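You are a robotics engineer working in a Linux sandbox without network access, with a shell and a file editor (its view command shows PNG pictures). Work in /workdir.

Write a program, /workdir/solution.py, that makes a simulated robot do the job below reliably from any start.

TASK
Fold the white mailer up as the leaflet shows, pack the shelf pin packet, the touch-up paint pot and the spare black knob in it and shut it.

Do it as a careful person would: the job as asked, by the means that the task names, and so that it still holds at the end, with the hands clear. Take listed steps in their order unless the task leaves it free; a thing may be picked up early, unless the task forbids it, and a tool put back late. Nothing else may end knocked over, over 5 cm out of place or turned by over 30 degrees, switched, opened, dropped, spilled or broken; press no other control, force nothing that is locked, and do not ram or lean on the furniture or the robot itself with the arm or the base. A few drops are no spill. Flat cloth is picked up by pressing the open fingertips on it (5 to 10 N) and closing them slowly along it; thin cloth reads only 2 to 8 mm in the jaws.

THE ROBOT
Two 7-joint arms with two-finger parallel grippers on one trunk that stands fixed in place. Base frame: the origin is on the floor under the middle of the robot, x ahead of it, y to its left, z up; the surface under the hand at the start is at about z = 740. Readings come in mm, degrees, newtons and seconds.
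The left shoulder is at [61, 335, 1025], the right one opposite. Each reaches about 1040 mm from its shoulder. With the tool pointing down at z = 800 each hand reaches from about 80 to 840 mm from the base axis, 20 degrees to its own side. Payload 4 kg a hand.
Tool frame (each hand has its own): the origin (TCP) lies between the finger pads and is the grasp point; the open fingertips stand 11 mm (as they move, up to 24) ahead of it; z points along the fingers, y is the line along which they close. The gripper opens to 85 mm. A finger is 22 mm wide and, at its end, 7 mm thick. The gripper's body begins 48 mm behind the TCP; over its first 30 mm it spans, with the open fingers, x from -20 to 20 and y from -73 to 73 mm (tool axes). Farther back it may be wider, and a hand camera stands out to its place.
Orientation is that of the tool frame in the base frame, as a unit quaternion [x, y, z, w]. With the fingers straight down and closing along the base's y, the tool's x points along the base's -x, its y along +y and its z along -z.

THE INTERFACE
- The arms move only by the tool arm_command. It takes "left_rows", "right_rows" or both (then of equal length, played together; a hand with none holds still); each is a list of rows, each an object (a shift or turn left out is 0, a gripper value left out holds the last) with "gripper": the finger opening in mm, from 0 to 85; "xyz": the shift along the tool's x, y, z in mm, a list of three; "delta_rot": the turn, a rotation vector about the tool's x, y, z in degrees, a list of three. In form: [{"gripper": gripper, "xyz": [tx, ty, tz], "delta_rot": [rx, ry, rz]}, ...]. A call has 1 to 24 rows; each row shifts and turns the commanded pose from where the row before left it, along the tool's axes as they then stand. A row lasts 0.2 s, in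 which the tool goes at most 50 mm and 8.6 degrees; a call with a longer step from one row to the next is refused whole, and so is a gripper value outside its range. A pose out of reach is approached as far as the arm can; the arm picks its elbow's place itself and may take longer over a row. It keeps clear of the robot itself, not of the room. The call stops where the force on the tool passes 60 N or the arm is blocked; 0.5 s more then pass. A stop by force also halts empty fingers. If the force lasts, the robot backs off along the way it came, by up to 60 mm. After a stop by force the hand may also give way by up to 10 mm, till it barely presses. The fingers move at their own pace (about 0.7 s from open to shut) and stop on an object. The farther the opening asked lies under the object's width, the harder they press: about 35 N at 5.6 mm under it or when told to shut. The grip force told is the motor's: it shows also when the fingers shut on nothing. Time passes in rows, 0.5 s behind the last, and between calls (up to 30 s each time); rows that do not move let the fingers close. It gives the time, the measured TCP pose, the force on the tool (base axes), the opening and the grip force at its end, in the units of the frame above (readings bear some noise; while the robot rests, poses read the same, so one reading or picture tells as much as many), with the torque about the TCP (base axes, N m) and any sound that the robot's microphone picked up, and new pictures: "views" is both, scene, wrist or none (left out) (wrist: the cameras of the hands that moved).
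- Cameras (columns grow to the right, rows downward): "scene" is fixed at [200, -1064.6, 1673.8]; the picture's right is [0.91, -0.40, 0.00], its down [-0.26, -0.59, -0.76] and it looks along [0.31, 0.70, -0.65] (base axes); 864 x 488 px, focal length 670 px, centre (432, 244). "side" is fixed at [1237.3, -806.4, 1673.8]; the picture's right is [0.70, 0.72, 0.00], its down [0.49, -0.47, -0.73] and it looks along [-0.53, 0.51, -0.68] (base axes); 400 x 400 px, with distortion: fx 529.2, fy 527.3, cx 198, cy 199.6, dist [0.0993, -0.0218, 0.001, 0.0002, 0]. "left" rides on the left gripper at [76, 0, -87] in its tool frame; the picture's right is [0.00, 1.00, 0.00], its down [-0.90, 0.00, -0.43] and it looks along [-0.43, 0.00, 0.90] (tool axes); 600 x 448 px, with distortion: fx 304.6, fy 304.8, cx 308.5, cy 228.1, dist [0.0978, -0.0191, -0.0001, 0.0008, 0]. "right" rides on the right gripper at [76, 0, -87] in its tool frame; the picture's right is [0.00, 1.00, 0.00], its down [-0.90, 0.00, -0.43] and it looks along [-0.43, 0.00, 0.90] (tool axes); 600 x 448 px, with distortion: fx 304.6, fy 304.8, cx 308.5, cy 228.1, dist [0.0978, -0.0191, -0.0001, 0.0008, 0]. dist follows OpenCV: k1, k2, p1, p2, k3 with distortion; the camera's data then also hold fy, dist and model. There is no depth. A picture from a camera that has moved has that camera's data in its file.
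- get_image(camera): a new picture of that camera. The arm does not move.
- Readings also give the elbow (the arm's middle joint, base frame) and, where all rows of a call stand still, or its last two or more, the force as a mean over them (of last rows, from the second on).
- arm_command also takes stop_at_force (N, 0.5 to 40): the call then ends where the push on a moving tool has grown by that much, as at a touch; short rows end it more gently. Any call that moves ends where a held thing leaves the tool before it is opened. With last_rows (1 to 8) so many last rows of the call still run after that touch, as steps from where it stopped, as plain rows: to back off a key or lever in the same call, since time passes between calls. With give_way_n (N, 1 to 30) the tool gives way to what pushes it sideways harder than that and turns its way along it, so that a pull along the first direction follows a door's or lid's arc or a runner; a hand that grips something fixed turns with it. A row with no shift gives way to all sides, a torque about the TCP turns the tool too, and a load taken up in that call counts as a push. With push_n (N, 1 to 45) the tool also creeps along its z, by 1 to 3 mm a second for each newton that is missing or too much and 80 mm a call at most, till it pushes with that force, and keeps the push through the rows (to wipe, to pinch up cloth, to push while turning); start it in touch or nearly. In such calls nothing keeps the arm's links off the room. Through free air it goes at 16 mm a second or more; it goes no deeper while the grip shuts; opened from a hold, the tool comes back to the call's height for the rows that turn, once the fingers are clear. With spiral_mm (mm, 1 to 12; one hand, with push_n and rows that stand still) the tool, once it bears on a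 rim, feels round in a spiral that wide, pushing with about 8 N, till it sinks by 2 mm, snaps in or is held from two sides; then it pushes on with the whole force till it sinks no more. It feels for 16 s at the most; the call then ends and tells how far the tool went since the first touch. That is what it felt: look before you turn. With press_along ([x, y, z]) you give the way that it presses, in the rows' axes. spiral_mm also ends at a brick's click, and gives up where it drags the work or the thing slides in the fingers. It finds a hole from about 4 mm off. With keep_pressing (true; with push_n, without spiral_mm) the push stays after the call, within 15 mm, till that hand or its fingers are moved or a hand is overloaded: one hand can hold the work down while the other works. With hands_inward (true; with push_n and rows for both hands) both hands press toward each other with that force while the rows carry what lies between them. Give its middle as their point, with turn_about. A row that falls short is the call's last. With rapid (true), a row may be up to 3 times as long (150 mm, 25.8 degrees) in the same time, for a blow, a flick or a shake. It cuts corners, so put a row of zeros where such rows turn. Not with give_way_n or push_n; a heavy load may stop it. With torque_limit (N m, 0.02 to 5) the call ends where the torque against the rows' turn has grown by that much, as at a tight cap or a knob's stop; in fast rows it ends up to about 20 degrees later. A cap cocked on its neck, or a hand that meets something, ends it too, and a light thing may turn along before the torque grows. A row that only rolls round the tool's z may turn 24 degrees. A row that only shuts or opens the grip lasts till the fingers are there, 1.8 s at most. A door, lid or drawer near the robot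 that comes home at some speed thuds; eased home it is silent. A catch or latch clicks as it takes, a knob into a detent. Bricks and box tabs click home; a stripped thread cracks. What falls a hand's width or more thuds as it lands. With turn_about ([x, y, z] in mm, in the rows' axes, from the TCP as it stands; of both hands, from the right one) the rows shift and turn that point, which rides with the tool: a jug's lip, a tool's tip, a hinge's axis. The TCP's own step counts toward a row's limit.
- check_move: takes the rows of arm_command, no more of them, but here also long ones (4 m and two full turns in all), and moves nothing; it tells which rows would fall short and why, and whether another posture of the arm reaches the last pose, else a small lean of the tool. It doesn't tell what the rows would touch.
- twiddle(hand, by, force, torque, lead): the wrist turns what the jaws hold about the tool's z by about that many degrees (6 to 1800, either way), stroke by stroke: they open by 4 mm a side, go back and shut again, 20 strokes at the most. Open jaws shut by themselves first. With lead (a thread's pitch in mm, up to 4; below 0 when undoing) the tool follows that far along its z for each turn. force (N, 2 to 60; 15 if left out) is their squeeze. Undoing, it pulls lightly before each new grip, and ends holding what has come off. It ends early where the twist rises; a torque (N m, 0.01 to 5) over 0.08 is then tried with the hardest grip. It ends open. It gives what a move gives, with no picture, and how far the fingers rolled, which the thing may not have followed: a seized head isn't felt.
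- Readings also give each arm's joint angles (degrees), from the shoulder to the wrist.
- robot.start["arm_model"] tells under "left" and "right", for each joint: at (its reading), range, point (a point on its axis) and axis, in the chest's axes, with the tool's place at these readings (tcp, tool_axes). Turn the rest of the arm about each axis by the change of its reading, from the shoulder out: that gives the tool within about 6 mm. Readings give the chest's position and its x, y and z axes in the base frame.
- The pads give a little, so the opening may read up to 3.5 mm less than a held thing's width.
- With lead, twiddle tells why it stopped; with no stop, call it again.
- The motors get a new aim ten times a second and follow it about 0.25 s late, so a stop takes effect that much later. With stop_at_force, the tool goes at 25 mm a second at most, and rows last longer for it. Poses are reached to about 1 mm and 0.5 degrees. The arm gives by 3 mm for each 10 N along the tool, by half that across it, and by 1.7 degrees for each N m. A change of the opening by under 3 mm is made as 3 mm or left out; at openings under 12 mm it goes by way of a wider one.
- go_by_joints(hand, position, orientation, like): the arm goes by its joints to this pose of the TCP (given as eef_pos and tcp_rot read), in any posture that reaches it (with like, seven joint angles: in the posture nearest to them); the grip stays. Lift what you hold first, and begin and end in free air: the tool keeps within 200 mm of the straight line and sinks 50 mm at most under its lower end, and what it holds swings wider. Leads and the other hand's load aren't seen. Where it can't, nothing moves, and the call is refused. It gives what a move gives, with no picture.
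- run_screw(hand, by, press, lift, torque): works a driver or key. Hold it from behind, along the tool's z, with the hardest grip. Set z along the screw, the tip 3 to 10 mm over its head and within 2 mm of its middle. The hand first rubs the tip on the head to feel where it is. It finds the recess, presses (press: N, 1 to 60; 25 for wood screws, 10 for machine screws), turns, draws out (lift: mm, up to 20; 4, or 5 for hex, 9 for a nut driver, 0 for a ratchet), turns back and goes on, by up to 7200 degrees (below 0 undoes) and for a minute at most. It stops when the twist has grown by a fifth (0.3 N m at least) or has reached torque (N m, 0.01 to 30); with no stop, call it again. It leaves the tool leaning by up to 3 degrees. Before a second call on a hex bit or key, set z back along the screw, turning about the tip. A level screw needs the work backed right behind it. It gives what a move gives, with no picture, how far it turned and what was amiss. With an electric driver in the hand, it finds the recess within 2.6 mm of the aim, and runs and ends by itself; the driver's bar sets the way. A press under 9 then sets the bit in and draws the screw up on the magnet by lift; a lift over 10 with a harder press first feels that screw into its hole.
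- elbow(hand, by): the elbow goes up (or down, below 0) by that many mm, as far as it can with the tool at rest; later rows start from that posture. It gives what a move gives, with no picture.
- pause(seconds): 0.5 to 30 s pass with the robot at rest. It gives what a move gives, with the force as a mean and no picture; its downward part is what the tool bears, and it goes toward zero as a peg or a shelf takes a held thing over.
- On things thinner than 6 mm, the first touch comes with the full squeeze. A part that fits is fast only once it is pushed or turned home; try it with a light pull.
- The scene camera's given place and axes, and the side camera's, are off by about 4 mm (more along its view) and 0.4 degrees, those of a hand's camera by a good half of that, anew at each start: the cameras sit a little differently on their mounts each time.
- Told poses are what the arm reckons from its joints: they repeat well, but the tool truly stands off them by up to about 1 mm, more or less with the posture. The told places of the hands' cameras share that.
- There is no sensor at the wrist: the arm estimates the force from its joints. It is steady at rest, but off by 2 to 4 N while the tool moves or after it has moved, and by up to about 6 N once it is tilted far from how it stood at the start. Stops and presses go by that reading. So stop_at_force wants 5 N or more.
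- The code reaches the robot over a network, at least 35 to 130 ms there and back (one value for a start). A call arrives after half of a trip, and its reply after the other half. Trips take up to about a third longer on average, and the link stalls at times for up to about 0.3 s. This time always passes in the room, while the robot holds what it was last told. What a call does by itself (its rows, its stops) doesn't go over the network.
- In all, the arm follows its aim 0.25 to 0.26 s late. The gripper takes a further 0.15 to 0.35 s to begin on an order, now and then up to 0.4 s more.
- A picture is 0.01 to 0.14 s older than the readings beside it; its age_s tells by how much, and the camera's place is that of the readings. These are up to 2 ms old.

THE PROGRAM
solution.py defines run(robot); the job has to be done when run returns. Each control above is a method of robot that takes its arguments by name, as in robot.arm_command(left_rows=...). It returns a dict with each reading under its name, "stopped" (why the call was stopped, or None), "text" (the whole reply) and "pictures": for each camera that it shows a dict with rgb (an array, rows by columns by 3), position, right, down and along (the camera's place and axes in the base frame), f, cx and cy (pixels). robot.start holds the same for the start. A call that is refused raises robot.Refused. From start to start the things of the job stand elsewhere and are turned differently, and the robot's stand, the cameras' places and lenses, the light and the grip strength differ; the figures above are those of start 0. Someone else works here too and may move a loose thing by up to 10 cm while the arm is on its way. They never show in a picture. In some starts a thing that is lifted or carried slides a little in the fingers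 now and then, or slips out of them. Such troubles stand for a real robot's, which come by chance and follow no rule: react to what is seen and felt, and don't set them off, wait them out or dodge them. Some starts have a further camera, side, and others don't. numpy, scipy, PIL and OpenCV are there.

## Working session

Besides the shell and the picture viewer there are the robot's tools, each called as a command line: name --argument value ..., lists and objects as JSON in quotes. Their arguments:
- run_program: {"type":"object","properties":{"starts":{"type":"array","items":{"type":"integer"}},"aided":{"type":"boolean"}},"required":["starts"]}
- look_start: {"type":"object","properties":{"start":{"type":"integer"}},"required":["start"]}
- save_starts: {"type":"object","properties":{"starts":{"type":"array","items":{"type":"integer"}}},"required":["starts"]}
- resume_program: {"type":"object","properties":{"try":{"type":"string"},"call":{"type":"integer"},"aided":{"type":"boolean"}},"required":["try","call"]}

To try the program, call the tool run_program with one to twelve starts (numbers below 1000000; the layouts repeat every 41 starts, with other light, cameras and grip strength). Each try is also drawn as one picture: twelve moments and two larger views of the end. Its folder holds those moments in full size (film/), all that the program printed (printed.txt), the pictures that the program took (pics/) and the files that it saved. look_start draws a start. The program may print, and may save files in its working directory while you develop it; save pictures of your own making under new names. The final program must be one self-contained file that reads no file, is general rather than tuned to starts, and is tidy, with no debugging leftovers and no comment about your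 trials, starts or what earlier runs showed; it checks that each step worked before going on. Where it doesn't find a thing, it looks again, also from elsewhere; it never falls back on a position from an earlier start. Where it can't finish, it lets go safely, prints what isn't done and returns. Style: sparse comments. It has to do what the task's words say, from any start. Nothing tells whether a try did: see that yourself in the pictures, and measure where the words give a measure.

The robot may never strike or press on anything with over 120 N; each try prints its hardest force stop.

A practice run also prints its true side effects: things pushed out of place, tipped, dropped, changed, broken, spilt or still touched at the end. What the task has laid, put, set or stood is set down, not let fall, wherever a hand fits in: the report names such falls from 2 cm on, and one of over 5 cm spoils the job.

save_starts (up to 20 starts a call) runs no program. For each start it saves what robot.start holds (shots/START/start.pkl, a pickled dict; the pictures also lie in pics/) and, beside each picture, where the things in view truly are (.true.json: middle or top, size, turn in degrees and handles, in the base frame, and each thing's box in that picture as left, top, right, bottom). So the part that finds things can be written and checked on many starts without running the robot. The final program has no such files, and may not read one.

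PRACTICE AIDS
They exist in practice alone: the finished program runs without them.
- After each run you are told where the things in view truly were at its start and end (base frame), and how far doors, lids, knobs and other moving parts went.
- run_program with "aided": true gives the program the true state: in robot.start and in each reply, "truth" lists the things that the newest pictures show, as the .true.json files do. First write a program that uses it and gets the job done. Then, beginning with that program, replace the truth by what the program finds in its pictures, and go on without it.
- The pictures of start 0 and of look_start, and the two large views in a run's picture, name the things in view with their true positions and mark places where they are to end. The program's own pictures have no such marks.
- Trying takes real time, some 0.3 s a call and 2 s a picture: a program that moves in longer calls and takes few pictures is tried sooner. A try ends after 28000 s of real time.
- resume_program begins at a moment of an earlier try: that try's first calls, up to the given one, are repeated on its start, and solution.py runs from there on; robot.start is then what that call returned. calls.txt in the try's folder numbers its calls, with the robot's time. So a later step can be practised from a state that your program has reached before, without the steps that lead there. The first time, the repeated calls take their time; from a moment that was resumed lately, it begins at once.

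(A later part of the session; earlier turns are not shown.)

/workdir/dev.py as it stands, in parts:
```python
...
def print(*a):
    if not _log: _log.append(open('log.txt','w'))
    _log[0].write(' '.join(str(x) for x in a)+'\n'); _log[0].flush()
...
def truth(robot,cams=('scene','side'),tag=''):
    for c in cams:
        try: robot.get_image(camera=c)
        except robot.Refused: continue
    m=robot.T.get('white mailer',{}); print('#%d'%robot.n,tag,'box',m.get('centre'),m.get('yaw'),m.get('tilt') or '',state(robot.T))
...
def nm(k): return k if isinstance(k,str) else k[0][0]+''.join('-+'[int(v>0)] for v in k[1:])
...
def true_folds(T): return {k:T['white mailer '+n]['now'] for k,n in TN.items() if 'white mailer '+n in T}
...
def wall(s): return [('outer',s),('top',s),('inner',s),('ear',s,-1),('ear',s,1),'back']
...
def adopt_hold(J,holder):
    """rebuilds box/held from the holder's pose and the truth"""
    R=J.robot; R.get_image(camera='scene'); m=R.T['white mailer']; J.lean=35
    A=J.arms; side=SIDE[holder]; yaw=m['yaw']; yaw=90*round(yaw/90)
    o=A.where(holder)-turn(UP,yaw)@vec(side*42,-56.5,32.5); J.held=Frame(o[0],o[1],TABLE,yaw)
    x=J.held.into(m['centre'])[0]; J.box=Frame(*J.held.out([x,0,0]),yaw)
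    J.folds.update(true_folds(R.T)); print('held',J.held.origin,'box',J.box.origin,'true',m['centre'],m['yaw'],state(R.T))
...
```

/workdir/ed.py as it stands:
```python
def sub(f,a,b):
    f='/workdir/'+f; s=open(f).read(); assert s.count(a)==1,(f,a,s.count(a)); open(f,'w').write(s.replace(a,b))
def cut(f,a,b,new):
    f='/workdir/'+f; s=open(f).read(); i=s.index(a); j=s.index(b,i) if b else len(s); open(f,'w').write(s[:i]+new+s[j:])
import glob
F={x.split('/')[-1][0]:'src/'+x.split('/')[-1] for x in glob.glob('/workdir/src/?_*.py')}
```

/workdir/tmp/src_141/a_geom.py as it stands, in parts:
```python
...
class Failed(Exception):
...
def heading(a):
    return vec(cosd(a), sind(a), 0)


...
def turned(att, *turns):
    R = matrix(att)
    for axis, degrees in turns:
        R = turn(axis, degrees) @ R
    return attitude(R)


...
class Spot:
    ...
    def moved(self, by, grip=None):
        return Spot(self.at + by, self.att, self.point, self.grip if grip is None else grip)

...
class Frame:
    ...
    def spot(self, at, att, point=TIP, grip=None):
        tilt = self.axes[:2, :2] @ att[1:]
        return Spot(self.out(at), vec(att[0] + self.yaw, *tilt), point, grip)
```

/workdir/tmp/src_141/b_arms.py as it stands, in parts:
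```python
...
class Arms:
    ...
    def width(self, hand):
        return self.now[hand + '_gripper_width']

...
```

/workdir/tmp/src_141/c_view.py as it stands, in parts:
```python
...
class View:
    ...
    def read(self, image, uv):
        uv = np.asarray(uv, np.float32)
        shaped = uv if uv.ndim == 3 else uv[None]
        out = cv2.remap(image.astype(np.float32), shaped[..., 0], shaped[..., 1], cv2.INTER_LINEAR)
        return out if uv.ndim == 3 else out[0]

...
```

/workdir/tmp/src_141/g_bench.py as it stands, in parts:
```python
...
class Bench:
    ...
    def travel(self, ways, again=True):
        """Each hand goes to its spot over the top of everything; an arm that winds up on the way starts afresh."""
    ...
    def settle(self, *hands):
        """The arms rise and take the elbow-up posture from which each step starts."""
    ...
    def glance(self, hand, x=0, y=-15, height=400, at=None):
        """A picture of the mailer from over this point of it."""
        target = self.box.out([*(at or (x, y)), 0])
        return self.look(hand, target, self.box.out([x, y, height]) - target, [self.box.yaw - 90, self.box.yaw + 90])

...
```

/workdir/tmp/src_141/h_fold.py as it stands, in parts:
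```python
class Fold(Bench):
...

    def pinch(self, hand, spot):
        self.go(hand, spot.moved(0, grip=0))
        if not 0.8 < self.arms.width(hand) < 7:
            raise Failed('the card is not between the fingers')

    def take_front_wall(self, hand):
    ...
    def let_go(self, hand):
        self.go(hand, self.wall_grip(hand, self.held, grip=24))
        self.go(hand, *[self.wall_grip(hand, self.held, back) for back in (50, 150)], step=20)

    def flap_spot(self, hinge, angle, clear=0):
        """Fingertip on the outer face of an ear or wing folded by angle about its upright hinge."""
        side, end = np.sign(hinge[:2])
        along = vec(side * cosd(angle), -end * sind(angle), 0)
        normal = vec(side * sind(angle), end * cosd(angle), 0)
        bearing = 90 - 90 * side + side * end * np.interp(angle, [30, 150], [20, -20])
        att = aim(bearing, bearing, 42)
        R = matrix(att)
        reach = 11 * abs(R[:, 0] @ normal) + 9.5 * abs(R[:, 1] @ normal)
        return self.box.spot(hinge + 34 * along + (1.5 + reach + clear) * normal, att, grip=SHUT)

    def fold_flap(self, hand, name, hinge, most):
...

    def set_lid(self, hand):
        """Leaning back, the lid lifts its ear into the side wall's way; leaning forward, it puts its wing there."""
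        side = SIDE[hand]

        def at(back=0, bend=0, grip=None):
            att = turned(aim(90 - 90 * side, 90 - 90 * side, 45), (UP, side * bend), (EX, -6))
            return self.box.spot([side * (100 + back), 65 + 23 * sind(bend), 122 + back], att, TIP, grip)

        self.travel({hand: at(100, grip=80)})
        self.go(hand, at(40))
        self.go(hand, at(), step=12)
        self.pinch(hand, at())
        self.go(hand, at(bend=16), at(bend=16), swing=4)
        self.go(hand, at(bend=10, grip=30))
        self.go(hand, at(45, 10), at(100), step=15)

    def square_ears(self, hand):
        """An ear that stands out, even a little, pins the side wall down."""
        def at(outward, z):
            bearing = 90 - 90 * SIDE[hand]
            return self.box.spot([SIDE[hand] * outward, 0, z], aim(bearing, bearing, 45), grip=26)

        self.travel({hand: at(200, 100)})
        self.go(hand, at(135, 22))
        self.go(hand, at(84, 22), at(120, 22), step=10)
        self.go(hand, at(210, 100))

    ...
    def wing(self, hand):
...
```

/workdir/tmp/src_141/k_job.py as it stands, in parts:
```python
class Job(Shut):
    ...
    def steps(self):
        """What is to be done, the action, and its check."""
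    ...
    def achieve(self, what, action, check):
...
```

resume_program --try "141_start1058" --call 189 --aided true

```text
start 1058: the program ran to its end; ended at 588 s after 97 calls; force stops 0; side effects: spares box front is still touched; picture: runs/142_start1058/film.png
truly, at the start (base frame, mm): white mailer middle [518.0, -203.0, 742.0], turned -135.0 degrees; shelf pin packet middle [682.0, 18.0, 750.0], turned -165.0 degrees; white mailer inside top [521.0, -206.0, 744.0], turned -135.0 degrees; touch-up paint pot middle [531.0, 161.0, 755.0], turned 120.0 degrees; spare black knob middle [682.0, 165.0, 752.0], turned 179.0 degrees; white mailer right outer wall middle [435.0, -287.0, 742.0], turned to -0.2 degrees (shut 90.0, open 0.0); white mailer right wall top middle [412.0, -310.0, 743.0], turned to -0.0 degrees (shut 90.0, open 0.0); white mailer right back ear middle [501.0, -341.0, 743.0], turned to -0.0 degrees (shut 90.0, open 0.0); white mailer right inner wall middle [389.0, -333.0, 743.0], turned to -0.0 degrees (shut 90.0, open 0.0); white mailer right front ear middle [381.0, -221.0, 742.0], turned to -0.0 degrees (shut 90.0, open 0.0); white mailer back wall middle [579.0, -264.0, 742.0], turned to 0.3 degrees (shut 90.0, open 0.0); white mailer front wall middle [458.0, -143.0, 742.0], turned to 0.1 degrees (shut 90.0, open 0.0); white mailer left front ear middle [536.0, -66.0, 742.0], turned to 0.3 degrees (shut 90.0, open 0.0); white mailer right lid wing middle [570.0, -394.0, 743.0], turned to 0.1 degrees (shut 90.0, open 0.0); white mailer lid middle [639.0, -323.0, 743.0], turned to 0.0 degrees (shut 90.0, open 0.0); white mailer left inner wall middle [648.0, -73.0, 742.0], turned to 0.0 degrees (shut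 90.0, open 0.0)
truly, at the end (base frame, mm): white mailer middle [506.0, -162.0, 742.0], turned 90.0 degrees; shelf pin packet middle [429.0, 197.0, 750.0], turned -165.0 degrees; white mailer inside top [502.0, -162.0, 743.0], turned 90.0 degrees; touch-up paint pot middle [531.0, 161.0, 755.0], turned 120.0 degrees; spare black knob middle [682.0, 165.0, 752.0], turned 179.0 degrees; white mailer left front ear middle [537.0, -245.0, 770.0], turned to 95.6 degrees (shut 90.0, open 0.0); white mailer front wall middle [563.0, -162.0, 771.0], turned to 90.2 degrees (shut 90.0, open 0.0); white mailer left outer wall middle [506.0, -280.0, 742.0], turned to 0.8 degrees (shut 90.0, open 0.0); white mailer left back ear middle [468.0, -246.0, 774.0], turned to 90.9 degrees (shut 90.0, open 0.0); white mailer right inner wall middle [507.0, 21.0, 742.0], turned to 1.1 degrees (shut 90.0, open 0.0); white mailer right lid wing middle [439.0, -63.0, 855.0], turned to 11.5 degrees (shut 90.0, open 0.0); white mailer right wall top middle [507.0, -11.0, 742.0], turned to -0.5 degrees (shut 90.0, open 0.0); white mailer left wall top middle [505.0, -313.0, 742.0], turned to 0.6 degrees (shut 90.0, open 0.0); white mailer right outer wall middle [507.0, -44.0, 742.0], turned to 0.4 degrees (shut 90.0, open 0.0); white mailer back wall middle [443.0, -162.0, 770.0], turned to 77.7 degrees (shut 90.0, open 0.0); white mailer right back ear middle [468.0, -78.0, 774.0], turned to 93.5 degrees (shut 90.0, open 0.0)
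truly, parts that move: white mailer right outer wall turns from 90 (shut) to 0 (open) degrees: -0.2 at the start, -0.3 to 1.4 on the way, 0.4 at the end; white mailer right wall top turns from 90 (shut) to 0 (open) degrees: -0 at the start, -0.7 to 0.8 on the way, -0.5 at the end; white mailer right back ear turns from 90 (shut) to 0 (open) degrees: -0 at the start, -27.8 to 158.2 on the way, 93.5 at the end; white mailer right inner wall turns from 90 (shut) to 0 (open) degrees: -0 at the start, -0 to 2.1 on the way, 1.1 at the end; white mailer right front ear turns from 90 (shut) to 0 (open) degrees: -0 at the start, -42.1 to 156.9 on the way, 90.1 at the end; white mailer back wall turns from 90 (shut) to 0 (open) degrees: 0.3 at the start, -0.2 to 147.9 on the way, 77.7 at the end; white mailer front wall turns from 90 (shut) to 0 (open) degrees: 0.1 at the start, 0 to 150.2 on the way, 90.2 at the end; white mailer left front ear turns from 90 (shut) to 0 (open) degrees: 0.3 at the start, -42.1 to 161.6 on the way, 95.6 at the end
```

```bash
cd /workdir; cat runs/142_start1058/log.txt | cut -c1-150; ls runs/142_start1058/pics | tr '\n' ' ' | sed 's/[0-9]*_[a-z]*.json//g'
```

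```text
held [ 504.9 -165.2  740. ] box [ 504.9 -162.   740. ] true [506.0, -162.0, 742.0] 90.0 bw=79 fw=90 Lbe=91 Lfe=96 lid=10 Rfe=-21
  S#208 214 pt [ 121.4 -106.1   19.8] F [-1. -0.  1.] box [ 0.  -1.1  2. ] 0  back=79 lid=10 e+-=-21
  S#210 216 pt [106.8 -94.   19.6] F [-1. -2.  1.] box [ 0.  -1.1  2. ] 0  back=79 lid=10 e+-=-21
  S#212 216 pt [116.8 -76.5  19.5] F [ 1. -2. -0.] box [ 0.  -1.1  2. ] 0  back=79 lid=10 e+-=-5
  S#214 216 pt [120.6 -69.2  18.5] F [ 0. -2.  1.] box [ 0.  -1.1  2. ] 0  back=79 lid=10 e++=-13 e+-=5
  S#216 216 pt [121.9 -62.3  18.3] F [ 1. -3.  1.] box [ 0.  -1.1  2. ] 0  back=79 lid=10 e++=-13 e+-=14
  S#218 216 pt [121.7 -53.8  18.2] F [-0. -2.  2.] box [ 0.  -0.1  2. ] 0  back=79 lid=10 e++=-13 e+-=24
  S#220 216 pt [119.8 -44.7  18.3] F [-0. -2.  3.] box [-1.  -0.1  2. ] 0  back=79 lid=10 e++=-13 e+-=38
  S#222 216 pt [115.  -37.2  17.7] F [ 2. -3.  2.] box [ 0.  -0.1  2. ] 0  back=79 lid=10 e++=-13 e+-=52
  S#224 216 pt [109.3 -30.7  18. ] F [ 3. -2.  1.] box [-1.  -0.1  2. ] 0  back=79 lid=10 w+=1 e++=-13 e+-=65
  S#226 216 pt [101.  -25.9  18.7] F [ 2. -1.  0.] box [ 0.  -1.1  2. ] 0  back=79 lid=10 w+=1 e++=-13 e+-=80
  S#228 216 pt [ 92.9 -23.2  18.5] F [1. 1. 2.] box [ 0.  -1.1  2. ] 0  back=79 lid=10 w+=1 e++=-13 e+-=92
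  S#230 216 pt [ 86.3 -22.5  18.1] F [ 2. -2. -1.] box [ 0.  -1.1  2. ] 0  back=79 lid=10 w+=1 e++=-13 e+-=105
  S#232 216 pt [ 78.8 -22.4  17.9] F [4. 1. 1.] box [ 0.  -1.1  2. ] 0  back=79 lid=10 w+=1 e++=-13 e+-=118
  S#234 216 pt [ 71.  -24.   18.5] F [ 2. -0.  3.] box [ 0.  -1.1  2. ] 0  back=79 lid=10 w+=1 e++=-13 e+-=130
  S#236 216 pt [ 65.2 -27.9  18.3] F [2. 1. 2.] box [ 0.  -1.1  2. ] 0  back=79 lid=10 w+=1 e++=-13 e+-=142
  S#238 216 pt [ 58.6 -33.7  18.5] F [1. 1. 2.] box [ 0.  -2.1  2. ] 0  back=79 lid=10 w+=1 e++=-13 e+-=157
  S#241 219 pt [ 65.3 -27.   19. ] F [1. 1. 3.] box [ 0.  -1.1  2. ] 0  back=79 lid=10 w+=1 e++=-13 e+-=141
  S#243 219 pt [ 74.1 -23.9  18.6] F [-1. -1.  2.] box [ 0.  -1.1  2. ] 0  back=79 lid=10 w+=1 e++=-13 e+-=126
  S#245 219 pt [ 81.9 -22.1  18.5] F [1. 0. 1.] box [ 0.  -1.1  2. ] 0  back=79 lid=10 w+=1 e++=-13 e+-=112
  S#247 219 pt [ 90.6 -23.3  18.6] F [ 0. -1.  1.] box [ 0.  -1.1  2. ] 0  back=79 lid=10 w+=1 e++=-13 e+-=98
  S#249 219 pt [ 98.3 -25.2  18.1] F [0. 0. 3.] box [ 0.  -1.1  2. ] 0  back=79 lid=10 w+=1 e++=-13 e+-=92
  S#251 219 pt [107.7 -30.7  18.3] F [0. 1. 2.] box [ 0.  -1.1  2. ] 0  back=79 lid=10 w+=1 e++=-13 e+-=92
  S#253 220 pt [204.2 -31.1  96.9] F [-1. -1.  1.] box [ 0.  -1.1  2. ] 0  back=79 lid=10 w+=1 e++=-13 e+-=92
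  S#256 214 pt [119.8 104.7  18.2] F [1. 2. 3.] box [ 0.  -1.1  2. ] 0  back=79 lid=10 w+=1 e++=-13 e+-=92
  S#258 216 pt [106.1  93.7  18. ] F [ 2. -2.  1.] box [ 0.  -1.1  2. ] 0  back=79 lid=10 w+=1 e++=-13 e+-=92
  S#260 216 pt [116.4  75.5  18.3] F [2. 1. 2.] box [ 0.  -2.1  2. ] -1  back=79 lid=10 w+=1 e++=-4 e+-=92
  S#262 216 pt [119.5  69.2  17.8] F [-0.  2.  2.] box [ 0.  -2.1  2. ] -1  back=79 lid=10 w+=1 e++=3 e+-=92
  S#264 216 pt [121.6  61.5  18.1] F [-0.  1.  2.] box [ 0.  -2.1  2. ] -1  back=79 lid=10 w+=1 e++=12 e+-=92
  S#266 216 pt [121.2  52.7  18. ] F [2. 2. 2.] box [ 0.  -2.1  2. ] -1  back=79 lid=10 w+=1 e++=18 e+-=92
  S#268 216 pt [118.8  43.7  18.4] F [2. 3. 2.] box [ 1.  -2.1  2. ] -1 1 back=79 lid=10 w+=1 e++=33 e+-=92
  S#270 216 pt [114.5  35.8  18.4] F [2. 1. 2.] box [ 0.  -2.1  2. ] -1 1 back=79 lid=10 w+=1 e++=50 e+-=92
  S#272 216 pt [106.6  28.6  18.3] F [ 3. -1.  2.] box [ 0.  -2.1  2. ] 0  back=79 lid=10 w+=1 e++=68 e+-=92
  S#274 216 pt [98.5 24.1 18.4] F [2. 0. 3.] box [ 0.  -1.1  2. ] 0  back=92 lid=10 w+=1 e++=83 e+-=92
  S#276 216 pt [91.3 21.3 18.5] F [3. 2. 3.] box [-2.  -1.1  2. ] 0  back=92 lid=10 w+=3 e++=92 e+-=92
  S#278 216 pt [85.4 18.9 18.7] F [5. 0. 2.] box [-4.  -0.1  2. ] 1  back=92 lid=10 w+=8 e++=98 e+-=92
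  S#280 216 pt [79.9 19.3 18.5] F [10. -1.  4.] box [-6.  -0.1  2. ] 2 1 back=92 lid=10 w+=15 e++=103 e+-=92
  S#282 216 pt [68.6 23.9 18.8] F [ 1. -1.  2.] box [ 0.  -0.1  2. ] 0  back=82 lid=10 w+=12 e++=132 e+-=92
  S#284 216 pt [61.5 28.6 18.3] F [ 2. -3.  3.] box [-1.  -1.1  2. ] 0  back=80 lid=10 w+=12 e++=146 e+-=92
  S#286 216 pt [55.7 35.3 18.3] F [ 2. -4.  3.] box [ 0.  -1.1  2. ] 0  back=78 lid=10 w+=12 e++=158 e+-=92
  S#289 219 pt [65.4 26.7 18.3] F [-0. -0.  1.] box [ 0.  -1.1  2. ] 0  back=78 lid=10 w+=12 e++=139 e+-=90
  S#291 219 pt [73.1 23.  18.6] F [ 2. -2.  2.] box [ 0.  -1.1  2. ] 0  back=78 lid=10 w+=12 e++=126 e+-=90
  S#293 219 pt [81.8 21.4 17.8] F [ 1. -1.  4.] box [ 0.  -1.1  2. ] 0  back=78 lid=10 w+=12 e++=112 e+-=90
  S#295 219 pt [89.8 22.  18. ] F [ 0. -0.  2.] box [ 0.  -1.1  2. ] 0  back=78 lid=10 w+=12 e++=99 e+-=90
  S#297 219 pt [97.8 24.6 18.4] F [-0. -0.  4.] box [ 0.  -1.1  2. ] 0  back=78 lid=10 w+=12 e++=94 e+-=90
  S#299 219 pt [107.3  29.2  18.7] F [ 0. -2.  2.] box [ 0.  -1.1  2. ] 0  back=78 lid=10 w+=12 e++=94 e+-=90
  S#301 220 pt [203.5  33.   96.4] F [-0. -1.  2.] box [ 0.  -1.1  2. ] 0  back=78 lid=10 w+=12 e++=94 e+-=90
 228_left.png  229_scene.png  232_scene.png  234_scene.png  236_scene.png  238_scene.png  240_scene.png  242_scene.png  244_scene.png  246_scene.png  248_scene.png  250_scene.png  252_scene.png  254_scene.png  256_scene.png  258_scene.png  260_scene.png  262_scene.png  265_scene.png  267_scene.png  269_scene.png  271_scene.png  273_scene.png  275_scene.png  277_scene.png  280_scene.png  282_scene.png  284_scene.png  286_scene.png  288_scene.png  290_scene.png  292_scene.png  294_scene.png  296_scene.png  298_scene.png  300_scene.png  302_scene.png  304_scene.png  306_scene.png  308_scene.png  310_scene.png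  313_scene.png  315_scene.png  317_scene.png  319_scene.png  321_scene.png  323_scene.png  325_scene.png 
```

```bash
cd /workdir; grep -h -E "ready_side|ears_are_in|is_locked" runs/1[12][0-9]_*/log.txt runs/13*/log.txt 2>/dev/null | grep -o -E "[LR]lidwing=-?[0-9]+" | sort | uniq -c; echo; grep -h -E "stands.*back=" runs/1[12][0-9]_*/log.txt runs/13*/log.txt | grep -o -E " lid=-?[0-9]+" | sort | uniq -c; grep -h -c -E "stands.*back=.*err" runs/1[12][0-9]_*/log.txt runs/13*/log.txt | paste -sd+ | bc; d=runs/142_start1058/pics; ./M -c 3 -s 2.2 -b 380,90,620,290 $d/294_scene.png $d/298_scene.png $d/300_scene.png $d/302_scene.png $d/304_scene.png $d/310_scene.png
```

```text
      3 Llidwing=-3
     13 Rlidwing=-3

      2  lid=7
      1  lid=8
6 (1584, 880)bash: bc: command not found
```

View /workdir/tmp/m.png

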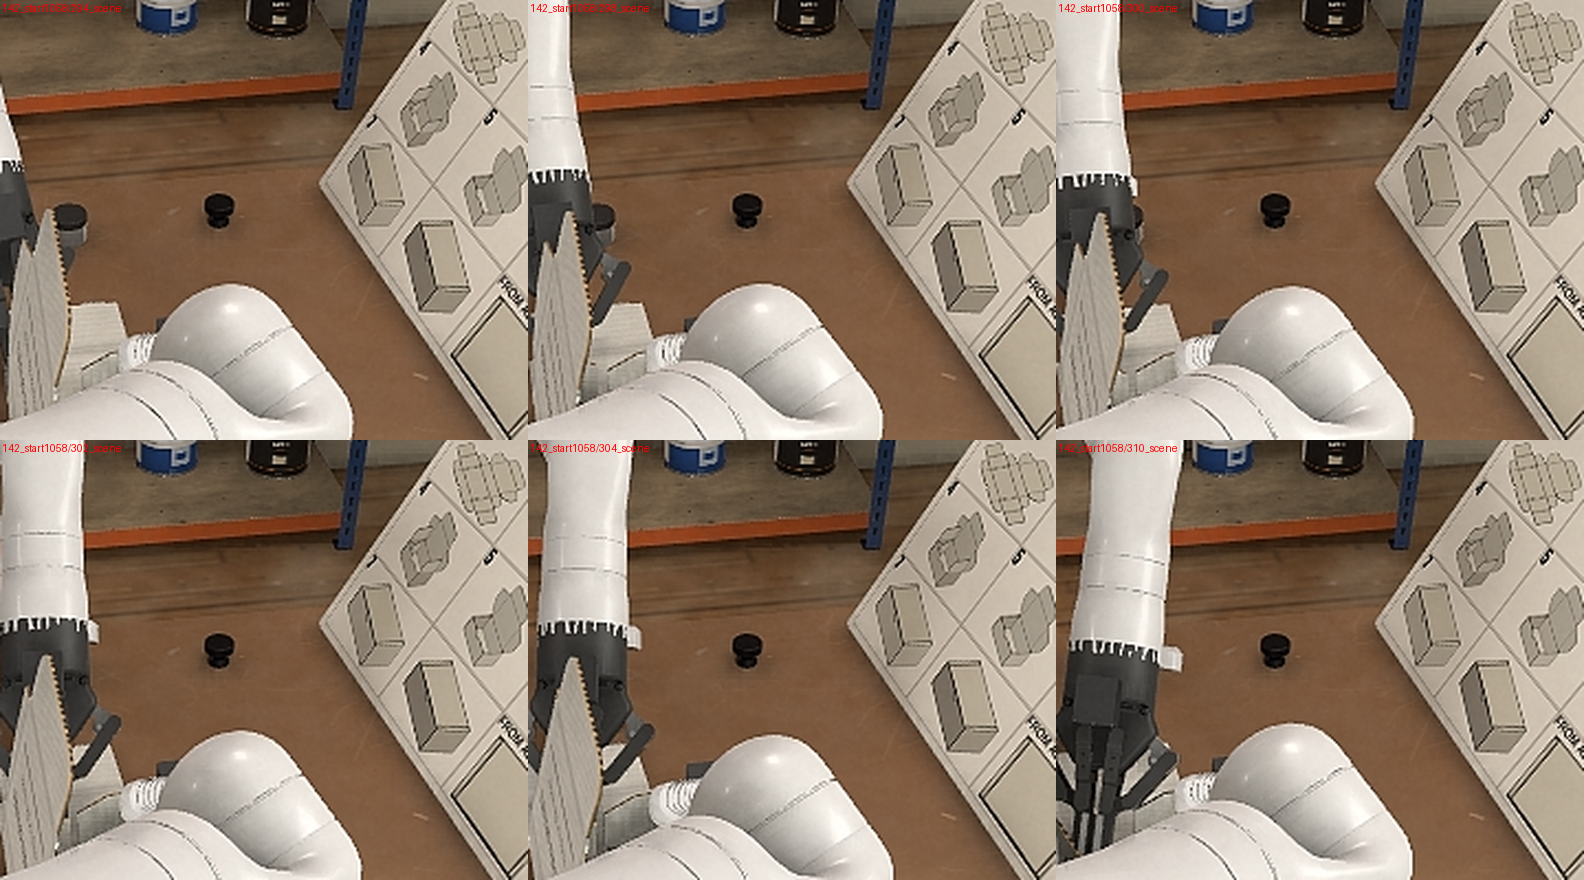

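```bash
cd /workdir; cat >> dev.py <<'E'
def ears_fast(J):
    adopt_hold(J,'right'); R=J.robot
    for ear in EARS['left']:
        J.fold_flap('left',ear,vec(85,ear[2]*58,18),165 if ear[2]>0 else 160)
        truth(R,tag=str(ear))
    J.glance('left',150,0); truth(R,tag='end'); print({nm(k):v for k,v in true_folds(R.T).items()})
E
./D "dev.AIDED=1; dev.part(robot,'130_start33/state_204',dev.ears_fast)"
```

```text
(no output)
```

resume_program --try "141_start1058" --call 189 --aided true

```text
start 1058: the program ran to its end; ended at 564 s after 24 calls; force stops 0; side effects: spares box front is still touched; picture: runs/143_start1058/film.png
truly, at the start (base frame, mm): white mailer middle [518.0, -203.0, 742.0], turned -135.0 degrees; shelf pin packet middle [682.0, 18.0, 750.0], turned -165.0 degrees; white mailer inside top [521.0, -206.0, 744.0], turned -135.0 degrees; touch-up paint pot middle [531.0, 161.0, 755.0], turned 120.0 degrees; spare black knob middle [682.0, 165.0, 752.0], turned 179.0 degrees; white mailer right outer wall middle [435.0, -287.0, 742.0], turned to -0.2 degrees (shut 90.0, open 0.0); white mailer right wall top middle [412.0, -310.0, 743.0], turned to -0.0 degrees (shut 90.0, open 0.0); white mailer right back ear middle [501.0, -341.0, 743.0], turned to -0.0 degrees (shut 90.0, open 0.0); white mailer right inner wall middle [389.0, -333.0, 743.0], turned to -0.0 degrees (shut 90.0, open 0.0); white mailer right front ear middle [381.0, -221.0, 742.0], turned to -0.0 degrees (shut 90.0, open 0.0); white mailer back wall middle [579.0, -264.0, 742.0], turned to 0.3 degrees (shut 90.0, open 0.0); white mailer front wall middle [458.0, -143.0, 742.0], turned to 0.1 degrees (shut 90.0, open 0.0); white mailer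 left front ear middle [536.0, -66.0, 742.0], turned to 0.3 degrees (shut 90.0, open 0.0); white mailer right lid wing middle [570.0, -394.0, 743.0], turned to 0.1 degrees (shut 90.0, open 0.0); white mailer lid middle [639.0, -323.0, 743.0], turned to 0.0 degrees (shut 90.0, open 0.0); white mailer left inner wall middle [648.0, -73.0, 742.0], turned to 0.0 degrees (shut 90.0, open 0.0)
truly, at the end (base frame, mm): white mailer middle [506.0, -162.0, 742.0], turned 90.0 degrees; shelf pin packet middle [429.0, 197.0, 750.0], turned -165.0 degrees; white mailer inside top [502.0, -162.0, 743.0], turned 90.0 degrees; touch-up paint pot middle [531.0, 161.0, 755.0], turned 120.0 degrees; spare black knob middle [682.0, 165.0, 752.0], turned 179.0 degrees; white mailer left front ear middle [537.0, -245.0, 770.0], turned to 95.6 degrees (shut 90.0, open 0.0); white mailer front wall middle [563.0, -162.0, 771.0], turned to 90.3 degrees (shut 90.0, open 0.0); white mailer left outer wall middle [506.0, -280.0, 742.0], turned to 0.8 degrees (shut 90.0, open 0.0); white mailer left back ear middle [467.0, -246.0, 775.0], turned to 90.9 degrees (shut 90.0, open 0.0); white mailer left wall top middle [505.0, -313.0, 742.0], turned to 0.6 degrees (shut 90.0, open 0.0); white mailer back wall middle [442.0, -162.0, 770.0], turned to 75.9 degrees (shut 90.0, open 0.0); white mailer left inner wall middle [505.0, -345.0, 743.0], turned to 0.3 degrees (shut 90.0, open 0.0); white mailer right front ear middle [538.0, -75.0, 770.0], turned to 85.3 degrees (shut 90.0, open 0.0); white mailer left lid wing middle [430.0, -260.0, 854.0], turned to -0.6 degrees (shut 90.0, open 0.0); white mailer lid middle [431.0, -162.0, 853.0], turned to 9.5 degrees (shut 90.0, open 0.0); white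 mailer right back ear middle [467.0, -78.0, 775.0], turned to 92.6 degrees (shut 90.0, open 0.0)
truly, parts that move: white mailer right outer wall turns from 90 (shut) to 0 (open) degrees: -0.2 at the start, -0.2 to 0.6 on the way, 0.3 at the end; white mailer right wall top turns from 90 (shut) to 0 (open) degrees: -0 at the start, -0.6 to -0 on the way, -0.6 at the end; white mailer right back ear turns from 90 (shut) to 0 (open) degrees: -0 at the start, -13.1 to 156 on the way, 92.6 at the end; white mailer right inner wall turns from 90 (shut) to 0 (open) degrees: -0 at the start, -0 to 1.2 on the way, 1.1 at the end; white mailer right front ear turns from 90 (shut) to 0 (open) degrees: -0 at the start, -21.1 to 156.7 on the way, 85.3 at the end; white mailer back wall turns from 90 (shut) to 0 (open) degrees: 0.3 at the start, 0.3 to 81.8 on the way, 75.9 at the end; white mailer front wall turns from 90 (shut) to 0 (open) degrees: 0.1 at the start, 0.1 to 90.4 on the way, 90.3 at the end; white mailer left front ear turns from 90 (shut) to 0 (open) degrees: 0.3 at the start, 0.3 to 95.7 on the way, 95.6 at the end
```

```bash
cd /workdir; cat runs/143_start1058/log.txt | cut -c1-250
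```

```text
held [ 504.8 -165.4  740. ] box [ 504.8 -162.   740. ] true [506.0, -162.0, 742.0] 90.0 bw=79 fw=90 Lbe=91 Lfe=96 lid=10 Rfe=-21
#214 ('ear', 1, -1) box [506.0, -162.0, 742.0] 90.0  Rfe=93
#223 ('ear', 1, 1) box [506.0, -162.0, 742.0] 90.0  bw=76 Rbe=93 Rlidwing=22
#228 end box [506.0, -162.0, 742.0] 90.0  Rfe=85
{'front': 90.3, 'back': 75.9, 'lid': 9.5, 'tuck': 1.0, 'o+': 0.3, 't+': -0.6, 'i+': 1.1, 'w+': 22.3, 'e+-': 85.3, 'e++': 92.6, 'o-': 0.8, 't-': 0.6, 'i-': 0.3, 'w-': -0.6, 'e--': 95.6, 'e-+': 90.9}
```

```bash
cd /workdir; ./R - <<'E'
from ed import *
sub(F['h'],"""        bearing = 90 - 90 * side + side * end * np.interp(angle, [30, 150], [20, -20])
""","""        # At the back, the hand swings round early, or its body would catch the tip of the lid's wing.
        bearing = 90 - 90 * side + side * end * np.interp(angle, [30, 80 if end > 0 else 150], [20, -20])
""")
E
./D "dev.AIDED=1; dev.trace2(['fold_flap'],('back','lid',('wing',1),('ear',1,1))); dev.part(robot,'130_start33/state_204',dev.ears_fast)"
```

```text
(no output)
```

resume_program --try "141_start1058" --call 189 --aided true

```text
start 1058: the program ran to its end; ended at 567 s after 48 calls; force stops 0; side effects: spares box front is still touched; picture: runs/144_start1058/film.png
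truly, at the start (base frame, mm): white mailer middle [518.0, -203.0, 742.0], turned -135.0 degrees; shelf pin packet middle [682.0, 18.0, 750.0], turned -165.0 degrees; white mailer inside top [521.0, -206.0, 744.0], turned -135.0 degrees; touch-up paint pot middle [531.0, 161.0, 755.0], turned 120.0 degrees; spare black knob middle [682.0, 165.0, 752.0], turned 179.0 degrees; white mailer right outer wall middle [435.0, -287.0, 742.0], turned to -0.2 degrees (shut 90.0, open 0.0); white mailer right wall top middle [412.0, -310.0, 743.0], turned to -0.0 degrees (shut 90.0, open 0.0); white mailer right back ear middle [501.0, -341.0, 743.0], turned to -0.0 degrees (shut 90.0, open 0.0); white mailer right inner wall middle [389.0, -333.0, 743.0], turned to -0.0 degrees (shut 90.0, open 0.0); white mailer right front ear middle [381.0, -221.0, 742.0], turned to -0.0 degrees (shut 90.0, open 0.0); white mailer back wall middle [579.0, -264.0, 742.0], turned to 0.3 degrees (shut 90.0, open 0.0); white mailer front wall middle [458.0, -143.0, 742.0], turned to 0.1 degrees (shut 90.0, open 0.0); white mailer left front ear middle [536.0, -66.0, 742.0], turned to 0.3 degrees (shut 90.0, open 0.0); white mailer right lid wing middle [570.0, -394.0, 743.0], turned to 0.1 degrees (shut 90.0, open 0.0); white mailer lid middle [639.0, -323.0, 743.0], turned to 0.0 degrees (shut 90.0, open 0.0); white mailer left inner wall middle [648.0, -73.0, 742.0], turned to 0.0 degrees (shut 90.0, open 0.0)
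truly, at the end (base frame, mm): white mailer middle [506.0, -162.0, 742.0], turned 90.0 degrees; shelf pin packet middle [429.0, 197.0, 750.0], turned -165.0 degrees; white mailer inside top [502.0, -162.0, 743.0], turned 90.0 degrees; touch-up paint pot middle [531.0, 161.0, 755.0], turned 120.0 degrees; spare black knob middle [682.0, 165.0, 752.0], turned 179.0 degrees; white mailer left front ear middle [537.0, -245.0, 770.0], turned to 95.6 degrees (shut 90.0, open 0.0); white mailer front wall middle [563.0, -162.0, 771.0], turned to 90.2 degrees (shut 90.0, open 0.0); white mailer left outer wall middle [506.0, -280.0, 742.0], turned to 0.4 degrees (shut 90.0, open 0.0); white mailer left back ear middle [468.0, -246.0, 774.0], turned to 90.9 degrees (shut 90.0, open 0.0); white mailer left wall top middle [505.0, -313.0, 742.0], turned to 0.6 degrees (shut 90.0, open 0.0); white mailer back wall middle [444.0, -162.0, 771.0], turned to 79.0 degrees (shut 90.0, open 0.0); white mailer left inner wall middle [505.0, -345.0, 743.0], turned to 0.3 degrees (shut 90.0, open 0.0); white mailer left lid wing middle [436.0, -260.0, 855.0], turned to -0.6 degrees (shut 90.0, open 0.0); white mailer right front ear middle [538.0, -78.0, 770.0], turned to 92.6 degrees (shut 90.0, open 0.0); white mailer lid middle [437.0, -162.0, 854.0], turned to 9.7 degrees (shut 90.0, open 0.0); white mailer right back ear middle [469.0, -78.0, 774.0], turned to 93.4 degrees (shut 90.0, open 0.0)
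truly, parts that move: white mailer right outer wall turns from 90 (shut) to 0 (open) degrees: -0.2 at the start, -0.2 to 0.6 on the way, 0.5 at the end; white mailer right wall top turns from 90 (shut) to 0 (open) degrees: -0 at the start, -0.6 to -0 on the way, -0.6 at the end; white mailer right back ear turns from 90 (shut) to 0 (open) degrees: -0 at the start, -13.1 to 157.7 on the way, 93.4 at the end; white mailer right inner wall turns from 90 (shut) to 0 (open) degrees: -0 at the start, -0 to 1.2 on the way, 1.1 at the end; white mailer right front ear turns from 90 (shut) to 0 (open) degrees: -0 at the start, -21.1 to 156.7 on the way, 92.6 at the end; white mailer back wall turns from 90 (shut) to 0 (open) degrees: 0.3 at the start, 0.3 to 83.4 on the way, 79 at the end; white mailer front wall turns from 90 (shut) to 0 (open) degrees: 0.1 at the start, 0.1 to 90.3 on the way, 90.2 at the end; white mailer left front ear turns from 90 (shut) to 0 (open) degrees: 0.3 at the start, 0.3 to 95.7 on the way, 95.6 at the end
```

```bash
cd /workdir; cat runs/144_start1058/log.txt | cut -c1-250
```

```text
held [ 504.8 -165.4  740. ] box [ 504.8 -162.   740. ] true [506.0, -162.0, 742.0] 90.0 bw=79 fw=90 Lbe=91 Lfe=96 lid=10 Rfe=-21
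 T#207 fold_f 214 box [ 0 -1  2] 0  back=79 lid=10
 T#210 fold_f 214 l[ 151.  -106.   118.9] F[-1 -1 -1] w4.0 box [ 0 -1  2] 0  back=79 lid=10
 T#213 fold_f 215 l[ 121.2 -106.3   18.6] F[1 0 1] w4.0 box [ 0 -1  2] 0  back=79 lid=10
 T#217 fold_f 217 l[ 58.4 -33.7  19. ] F[1 1 4] w4.0 box [ 0 -2  2] 0  back=79 lid=10 e++=-13
 T#221 fold_f 220 l[108.3 -30.4  19.2] F[ 0 -1  1] w4.0 box [ 0 -1  2] 0  back=79 lid=10 w+=1 e++=-13
 T#224 fold_f 221 l[188.  -29.6  78.7] F[-2  0  1] w4.0 box [ 0 -1  2] 0  back=79 lid=10 w+=1 e++=-13
#226 ('ear', 1, -1) box [506.0, -162.0, 742.0] 90.0  Rbe=-13 Rfe=93
 T#228 fold_f 214 box [ 0 -1  2] 0  back=79 lid=10 w+=1 e++=-13
 T#231 fold_f 214 l[149.7 105.6 118.3] F[1 1 1] w4.0 box [ 0 -1  2] 0  back=79 lid=10 w+=1 e++=-13
 T#234 fold_f 215 l[120.3 104.8  18.7] F[1 1 3] w4.0 box [ 0 -1  2] 0  back=79 lid=10 w+=1 e++=-13
 T#238 fold_f 217 l[56.1 34.2 19.8] F[ 2 -1 -1] w4.0 box [ 0 -1  2] 0  back=80 lid=10 w+=1 e++=158
 T#242 fold_f 220 l[109.1  29.8  18.9] F[ 0 -3  2] w4.0 box [ 0 -1  2] 0  back=80 lid=10 w+=1 e++=93
 T#245 fold_f 221 l[189.   30.3  79. ] F[ 1 -1  2] w4.0 box [ 0 -1  2] 0  back=79 lid=10 w+=1 e++=93
#247 ('ear', 1, 1) box [506.0, -162.0, 742.0] 90.0  Rbe=93
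#252 end box [506.0, -162.0, 742.0] 90.0  
{'front': 90.2, 'back': 79.0, 'lid': 9.7, 'tuck': 1.0, 'o+': 0.5, 't+': -0.6, 'i+': 1.1, 'w+': 0.7, 'e+-': 92.6, 'e++': 93.4, 'o-': 0.4, 't-': 0.6, 'i-': 0.3, 'w-': -0.6, 'e--': 95.6, 'e-+': 90.9}
```

```bash
cd /workdir; ./R - <<'E'
from ed import *
s=open(F['h']).read()
a=s.index("    def set_lid(self, hand):"); b=s.index("    def square_ears(self, hand):")
new='''    def set_lid(self, hand):
        """Leaning back, the lid lifts its ear into the side wall's way; leaning forward, it puts its wing there."""
        side = SIDE[hand]

        def at(back, bend, grip=None):
            att = turned(aim(90 - 90 * side, 90 - 90 * side, 45), (UP, -side * bend), (EX, -6))
            x, y, _ = vec(77, 65, 0) + (23 + back) * heading(-bend)
            return self.box.spot([side * x, y, 122 + back], att, TIP, grip)

        # A wing that the fingers miss may have been bent inward, and then needs more bending back.
        for bent, undone in ((0, -16), (55, -40)):
            self.travel({hand: at(100, bent, 80)})
            self.go(hand, at(40, bent))
            self.go(hand, at(0, bent), step=12)
            if self.finds_card(hand, at(0, bent)):
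                self.go(hand, *[at(0, bend) for bend in np.linspace(bent, undone, 5)], swing=4)
                self.go(hand, at(0, -10), at(0, -10, 30))
                self.go(hand, at(45, -5), at(100, 0), step=15)
                return
            self.go(hand, at(0, bent, 80), at(100, bent), step=15)
        raise Failed('the wing is not between the fingers')

'''
open(F['h'],'w').write(s[:a]+new+s[b:])
sub(F['h'],'''    def pinch(self, hand, spot):
        self.go(hand, spot.moved(0, grip=0))
        if not 0.8 < self.arms.width(hand) < 7:
            raise Failed('the card is not between the fingers')
''','''    def finds_card(self, hand, spot):
        self.go(hand, spot.moved(0, grip=0))
        return 0.8 < self.arms.width(hand) < 7

    def pinch(self, hand, spot):
        if not self.finds_card(hand, spot):
            raise Failed('the card is not between the fingers')
''')
E
cat >> dev.py <<'E'
def lid_test(J):
    adopt_hold(J,'right'); R=J.robot; J.folds.update(dict.fromkeys(wall(-1)[:3],90)); J.folds['wing',1]=0
    J.set_lid('left'); J.glance('left',150,0); truth(R,tag='end'); print({nm(k):v for k,v in true_folds(R.T).items()})
E
./D "dev.AIDED=1; dev.trace2(['set_lid'],('back','lid',('wing',1),('ear',1,1))); dev.part(robot,'130_start33/state_302',dev.lid_test)"
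```

```text
(no output)
```

resume_program --try "141_start1058" --call 281 --aided true

```text
start 1058: the program ran to its end; ended at 781 s after 47 calls; force stops 0; side effects: spares box front is still touched; picture: runs/145_start1058/film.png
truly, at the start (base frame, mm): white mailer middle [518.0, -203.0, 742.0], turned -135.0 degrees; shelf pin packet middle [682.0, 18.0, 750.0], turned -165.0 degrees; white mailer inside top [521.0, -206.0, 744.0], turned -135.0 degrees; touch-up paint pot middle [531.0, 161.0, 755.0], turned 120.0 degrees; spare black knob middle [682.0, 165.0, 752.0], turned 179.0 degrees; white mailer right outer wall middle [435.0, -287.0, 742.0], turned to -0.2 degrees (shut 90.0, open 0.0); white mailer right wall top middle [412.0, -310.0, 743.0], turned to -0.0 degrees (shut 90.0, open 0.0); white mailer right back ear middle [501.0, -341.0, 743.0], turned to -0.0 degrees (shut 90.0, open 0.0); white mailer right inner wall middle [389.0, -333.0, 743.0], turned to -0.0 degrees (shut 90.0, open 0.0); white mailer right front ear middle [381.0, -221.0, 742.0], turned to -0.0 degrees (shut 90.0, open 0.0); white mailer back wall middle [579.0, -264.0, 742.0], turned to 0.3 degrees (shut 90.0, open 0.0); white mailer front wall middle [458.0, -143.0, 742.0], turned to 0.1 degrees (shut 90.0, open 0.0); white mailer left front ear middle [536.0, -66.0, 742.0], turned to 0.3 degrees (shut 90.0, open 0.0); white mailer right lid wing middle [570.0, -394.0, 743.0], turned to 0.1 degrees (shut 90.0, open 0.0); white mailer lid middle [639.0, -323.0, 743.0], turned to 0.0 degrees (shut 90.0, open 0.0); white mailer left inner wall middle [648.0, -73.0, 742.0], turned to 0.0 degrees (shut 90.0, open 0.0)
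truly, at the end (base frame, mm): white mailer middle [499.0, -196.0, 742.0], turned 90.0 degrees; shelf pin packet middle [429.0, 197.0, 750.0], turned -165.0 degrees; white mailer inside top [495.0, -196.0, 743.0], turned 90.0 degrees; touch-up paint pot middle [531.0, 161.0, 755.0], turned 120.0 degrees; spare black knob middle [682.0, 165.0, 752.0], turned 179.0 degrees; white mailer left front ear middle [531.0, -281.0, 770.0], turned to 89.5 degrees (shut 90.0, open 0.0); white mailer front wall middle [555.0, -196.0, 771.0], turned to 90.1 degrees (shut 90.0, open 0.0); white mailer left wall top middle [499.0, -281.0, 801.0], turned to 90.7 degrees (shut 90.0, open 0.0); white mailer left inner wall middle [499.0, -277.0, 772.0], turned to 88.6 degrees (shut 90.0, open 0.0); white mailer left outer wall middle [499.0, -284.0, 772.0], turned to 89.5 degrees (shut 90.0, open 0.0); white mailer left back ear middle [467.0, -281.0, 771.0], turned to 89.5 degrees (shut 90.0, open 0.0); white mailer back wall middle [441.0, -196.0, 771.0], turned to 88.0 degrees (shut 90.0, open 0.0); white mailer left lid wing middle [442.0, -294.0, 857.0], turned to -1.2 degrees (shut 90.0, open 0.0); white mailer lid middle [442.0, -195.0, 856.0], turned to 3.7 degrees (shut 90.0, open 0.0); white mailer right front ear middle [531.0, -107.0, 770.0], turned to 82.3 degrees (shut 90.0, open 0.0); white mailer right back ear middle [466.0, -111.0, 771.0], turned to 91.1 degrees (shut 90.0, open 0.0)
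truly, parts that move: white mailer right outer wall turns from 90 (shut) to 0 (open) degrees: -0.2 at the start, -0.2 to 6.4 on the way, 0.7 at the end; white mailer right wall top turns from 90 (shut) to 0 (open) degrees: -0 at the start, -0.6 to 3 on the way, 1.2 at the end; white mailer right back ear turns from 90 (shut) to 0 (open) degrees: -0 at the start, -13.1 to 154.6 on the way, 91.1 at the end; white mailer right inner wall turns from 90 (shut) to 0 (open) degrees: -0 at the start, -0 to 2.5 on the way, 1.2 at the end; white mailer right front ear turns from 90 (shut) to 0 (open) degrees: -0 at the start, -21.1 to 152.4 on the way, 82.3 at the end; white mailer back wall turns from 90 (shut) to 0 (open) degrees: 0.3 at the start, 0.3 to 89.5 on the way, 88 at the end; white mailer front wall turns from 90 (shut) to 0 (open) degrees: 0.1 at the start, 0.1 to 90.4 on the way, 90.1 at the end; white mailer left front ear turns from 90 (shut) to 0 (open) degrees: 0.3 at the start, 0.3 to 95.8 on the way, 89.5 at the end
```

```bash
cd /workdir; cat runs/145_start1058/log.txt | cut -c1-250
```

```text
held [ 497.9 -195.3  740. ] box [ 497.9 -196.   740. ] true [499.0, -196.0, 742.0] 90.0 bw=88 fw=90 Lbe=90 Lfe=90 Liw=88 Low=90 Lwt=91 lid=6 Rbe=91 Rfe=82
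 T#305 set_li 237 box [ 0 -1  2] 0  back=88 lid=6 e++=91
 T#308 set_li 237 l[200.   65.1 221. ] F[ 2 -1  3] w80.3 box [ 0 -1  1] 0  back=88 lid=6 e++=91
 T#311 set_li 238 l[140.6  66.  162.7] F[1 0 4] w80.3 box [ 0 -1  1] 0  back=88 lid=6 w+=40 e++=91
 T#314 set_li 239 l[100.8  65.8 122. ] F[ 2 -1  4] w80.3 box [ 0 -1  2] 0  back=89 lid=8 w+=48 e++=91
 T#317 set_li 240 l[100.7  65.6 122.5] F[ 1 -2  4] w0.0 box [ 0 -1  1] 0  back=89 lid=8 w+=41 e++=91
 T#320 set_li 245 l[200.2  65.9 222. ] F[-1  0  1] w80.8 box [ 0 -1  2] 0  back=89 lid=10 w+=41 e++=91
 T#322 set_li 237 box [ 0 -1  1] 0  back=89 lid=10 w+=41 e++=91
 T#325 set_li 237 l[148.3 -34.5 221.3] F[-1 -1  0] w80.8 box [ 0 -1  2] 0  back=90 lid=10 w+=41 e++=91
 T#328 set_li 238 l[113.7  14.1 161.9] F[-1 -1  2] w80.8 box [ 0 -1  1] 0  back=90 lid=10 w+=41 e++=91
 T#331 set_li 239 l[ 90.8  47.5 122.1] F[ 0 -2  2] w80.8 box [ 0 -1  1] 0  back=90 lid=10 w+=41 e++=91
 T#334 set_li 240 l[ 88.2  48.9 123.8] F[-6 -2  3] w3.5 box [ 4 -1  3] -1 1 back=89 lid=1 w+=54 e++=91
 T#338 set_li 241 l[ 91.6  79.  122.6] F[-6 -5  2] w3.2 box [6 3 3] 0 1 back=84 lid=-2 w+=-40 e++=91
 T#341 set_li 242 l[100.2  71.2 122. ] F[ 1 -1  2] w30.1 box [ 0 -1  2] 0  back=87 lid=3 w+=-9 e++=91
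 T#344 set_li 243 l[200.5  66.6 221.9] F[0 1 2] w30.1 box [ 0 -1  2] 0  back=88 lid=4 w+=-9 e++=91
#349 end box [499.0, -196.0, 742.0] 90.0  Rlidwing=-9
{'front': 90.1, 'back': 88.0, 'lid': 3.7, 'tuck': 0.2, 'w+': -8.8, 'e+-': 82.3, 'e++': 91.1, 'o-': 89.5, 't-': 90.7, 'i-': 88.6, 'w-': -1.2, 'e--': 89.5, 'e-+': 89.5}
```

```bash
cd /workdir; cat >> dev.py <<'E'
def rest_of_job(J,first):
    for k,s in enumerate(J.steps()):
        if k>=first: J.achieve(*s)
    J.settle(*HANDS); print('DONE'); truth(J.robot,tag='end'); print('END',*[f'{nm(k)}={v:.0f}' for k,v in true_folds(J.robot.T).items() if abs(v-90)>4.5 and k!='tuck'])
def bent_job(J,to=None):
    old=dict(J.folds); adopt_hold(J,'right'); J.folds=old; J.things[PACKET].origin=vec(429,197,TABLE)
    if to is not None:
        def at(back,bend,grip=None):
            att=turned(aim(0,0,45),(UP,-bend),(EX,-6)); x,y,_=vec(77,60,0)+(23+back)*heading(-bend)
            return J.box.spot([x,y,122+back],att,TIP,grip)
        J.travel({'left':at(100,45,80)}); J.go('left',at(40,45)); J.go('left',at(0,45),step=12); J.pinch('left',at(0,45))
        J.go('left',*[at(0,b) for b in np.linspace(45,to,5)],swing=4); J.go('left',at(0,20),at(0,20,50)); J.go('left',at(100,20),step=15)
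        J.glance('left',150,0); truth(J.robot,tag='prepared')
    J.let_go('right'); J.settle(*HANDS); rest_of_job(J,6)
E
./D "dev.AIDED=1; dev.watch(); dev.part(robot,'130_start33/state_302',dev.bent_job)"
```

```text
(no output)
```

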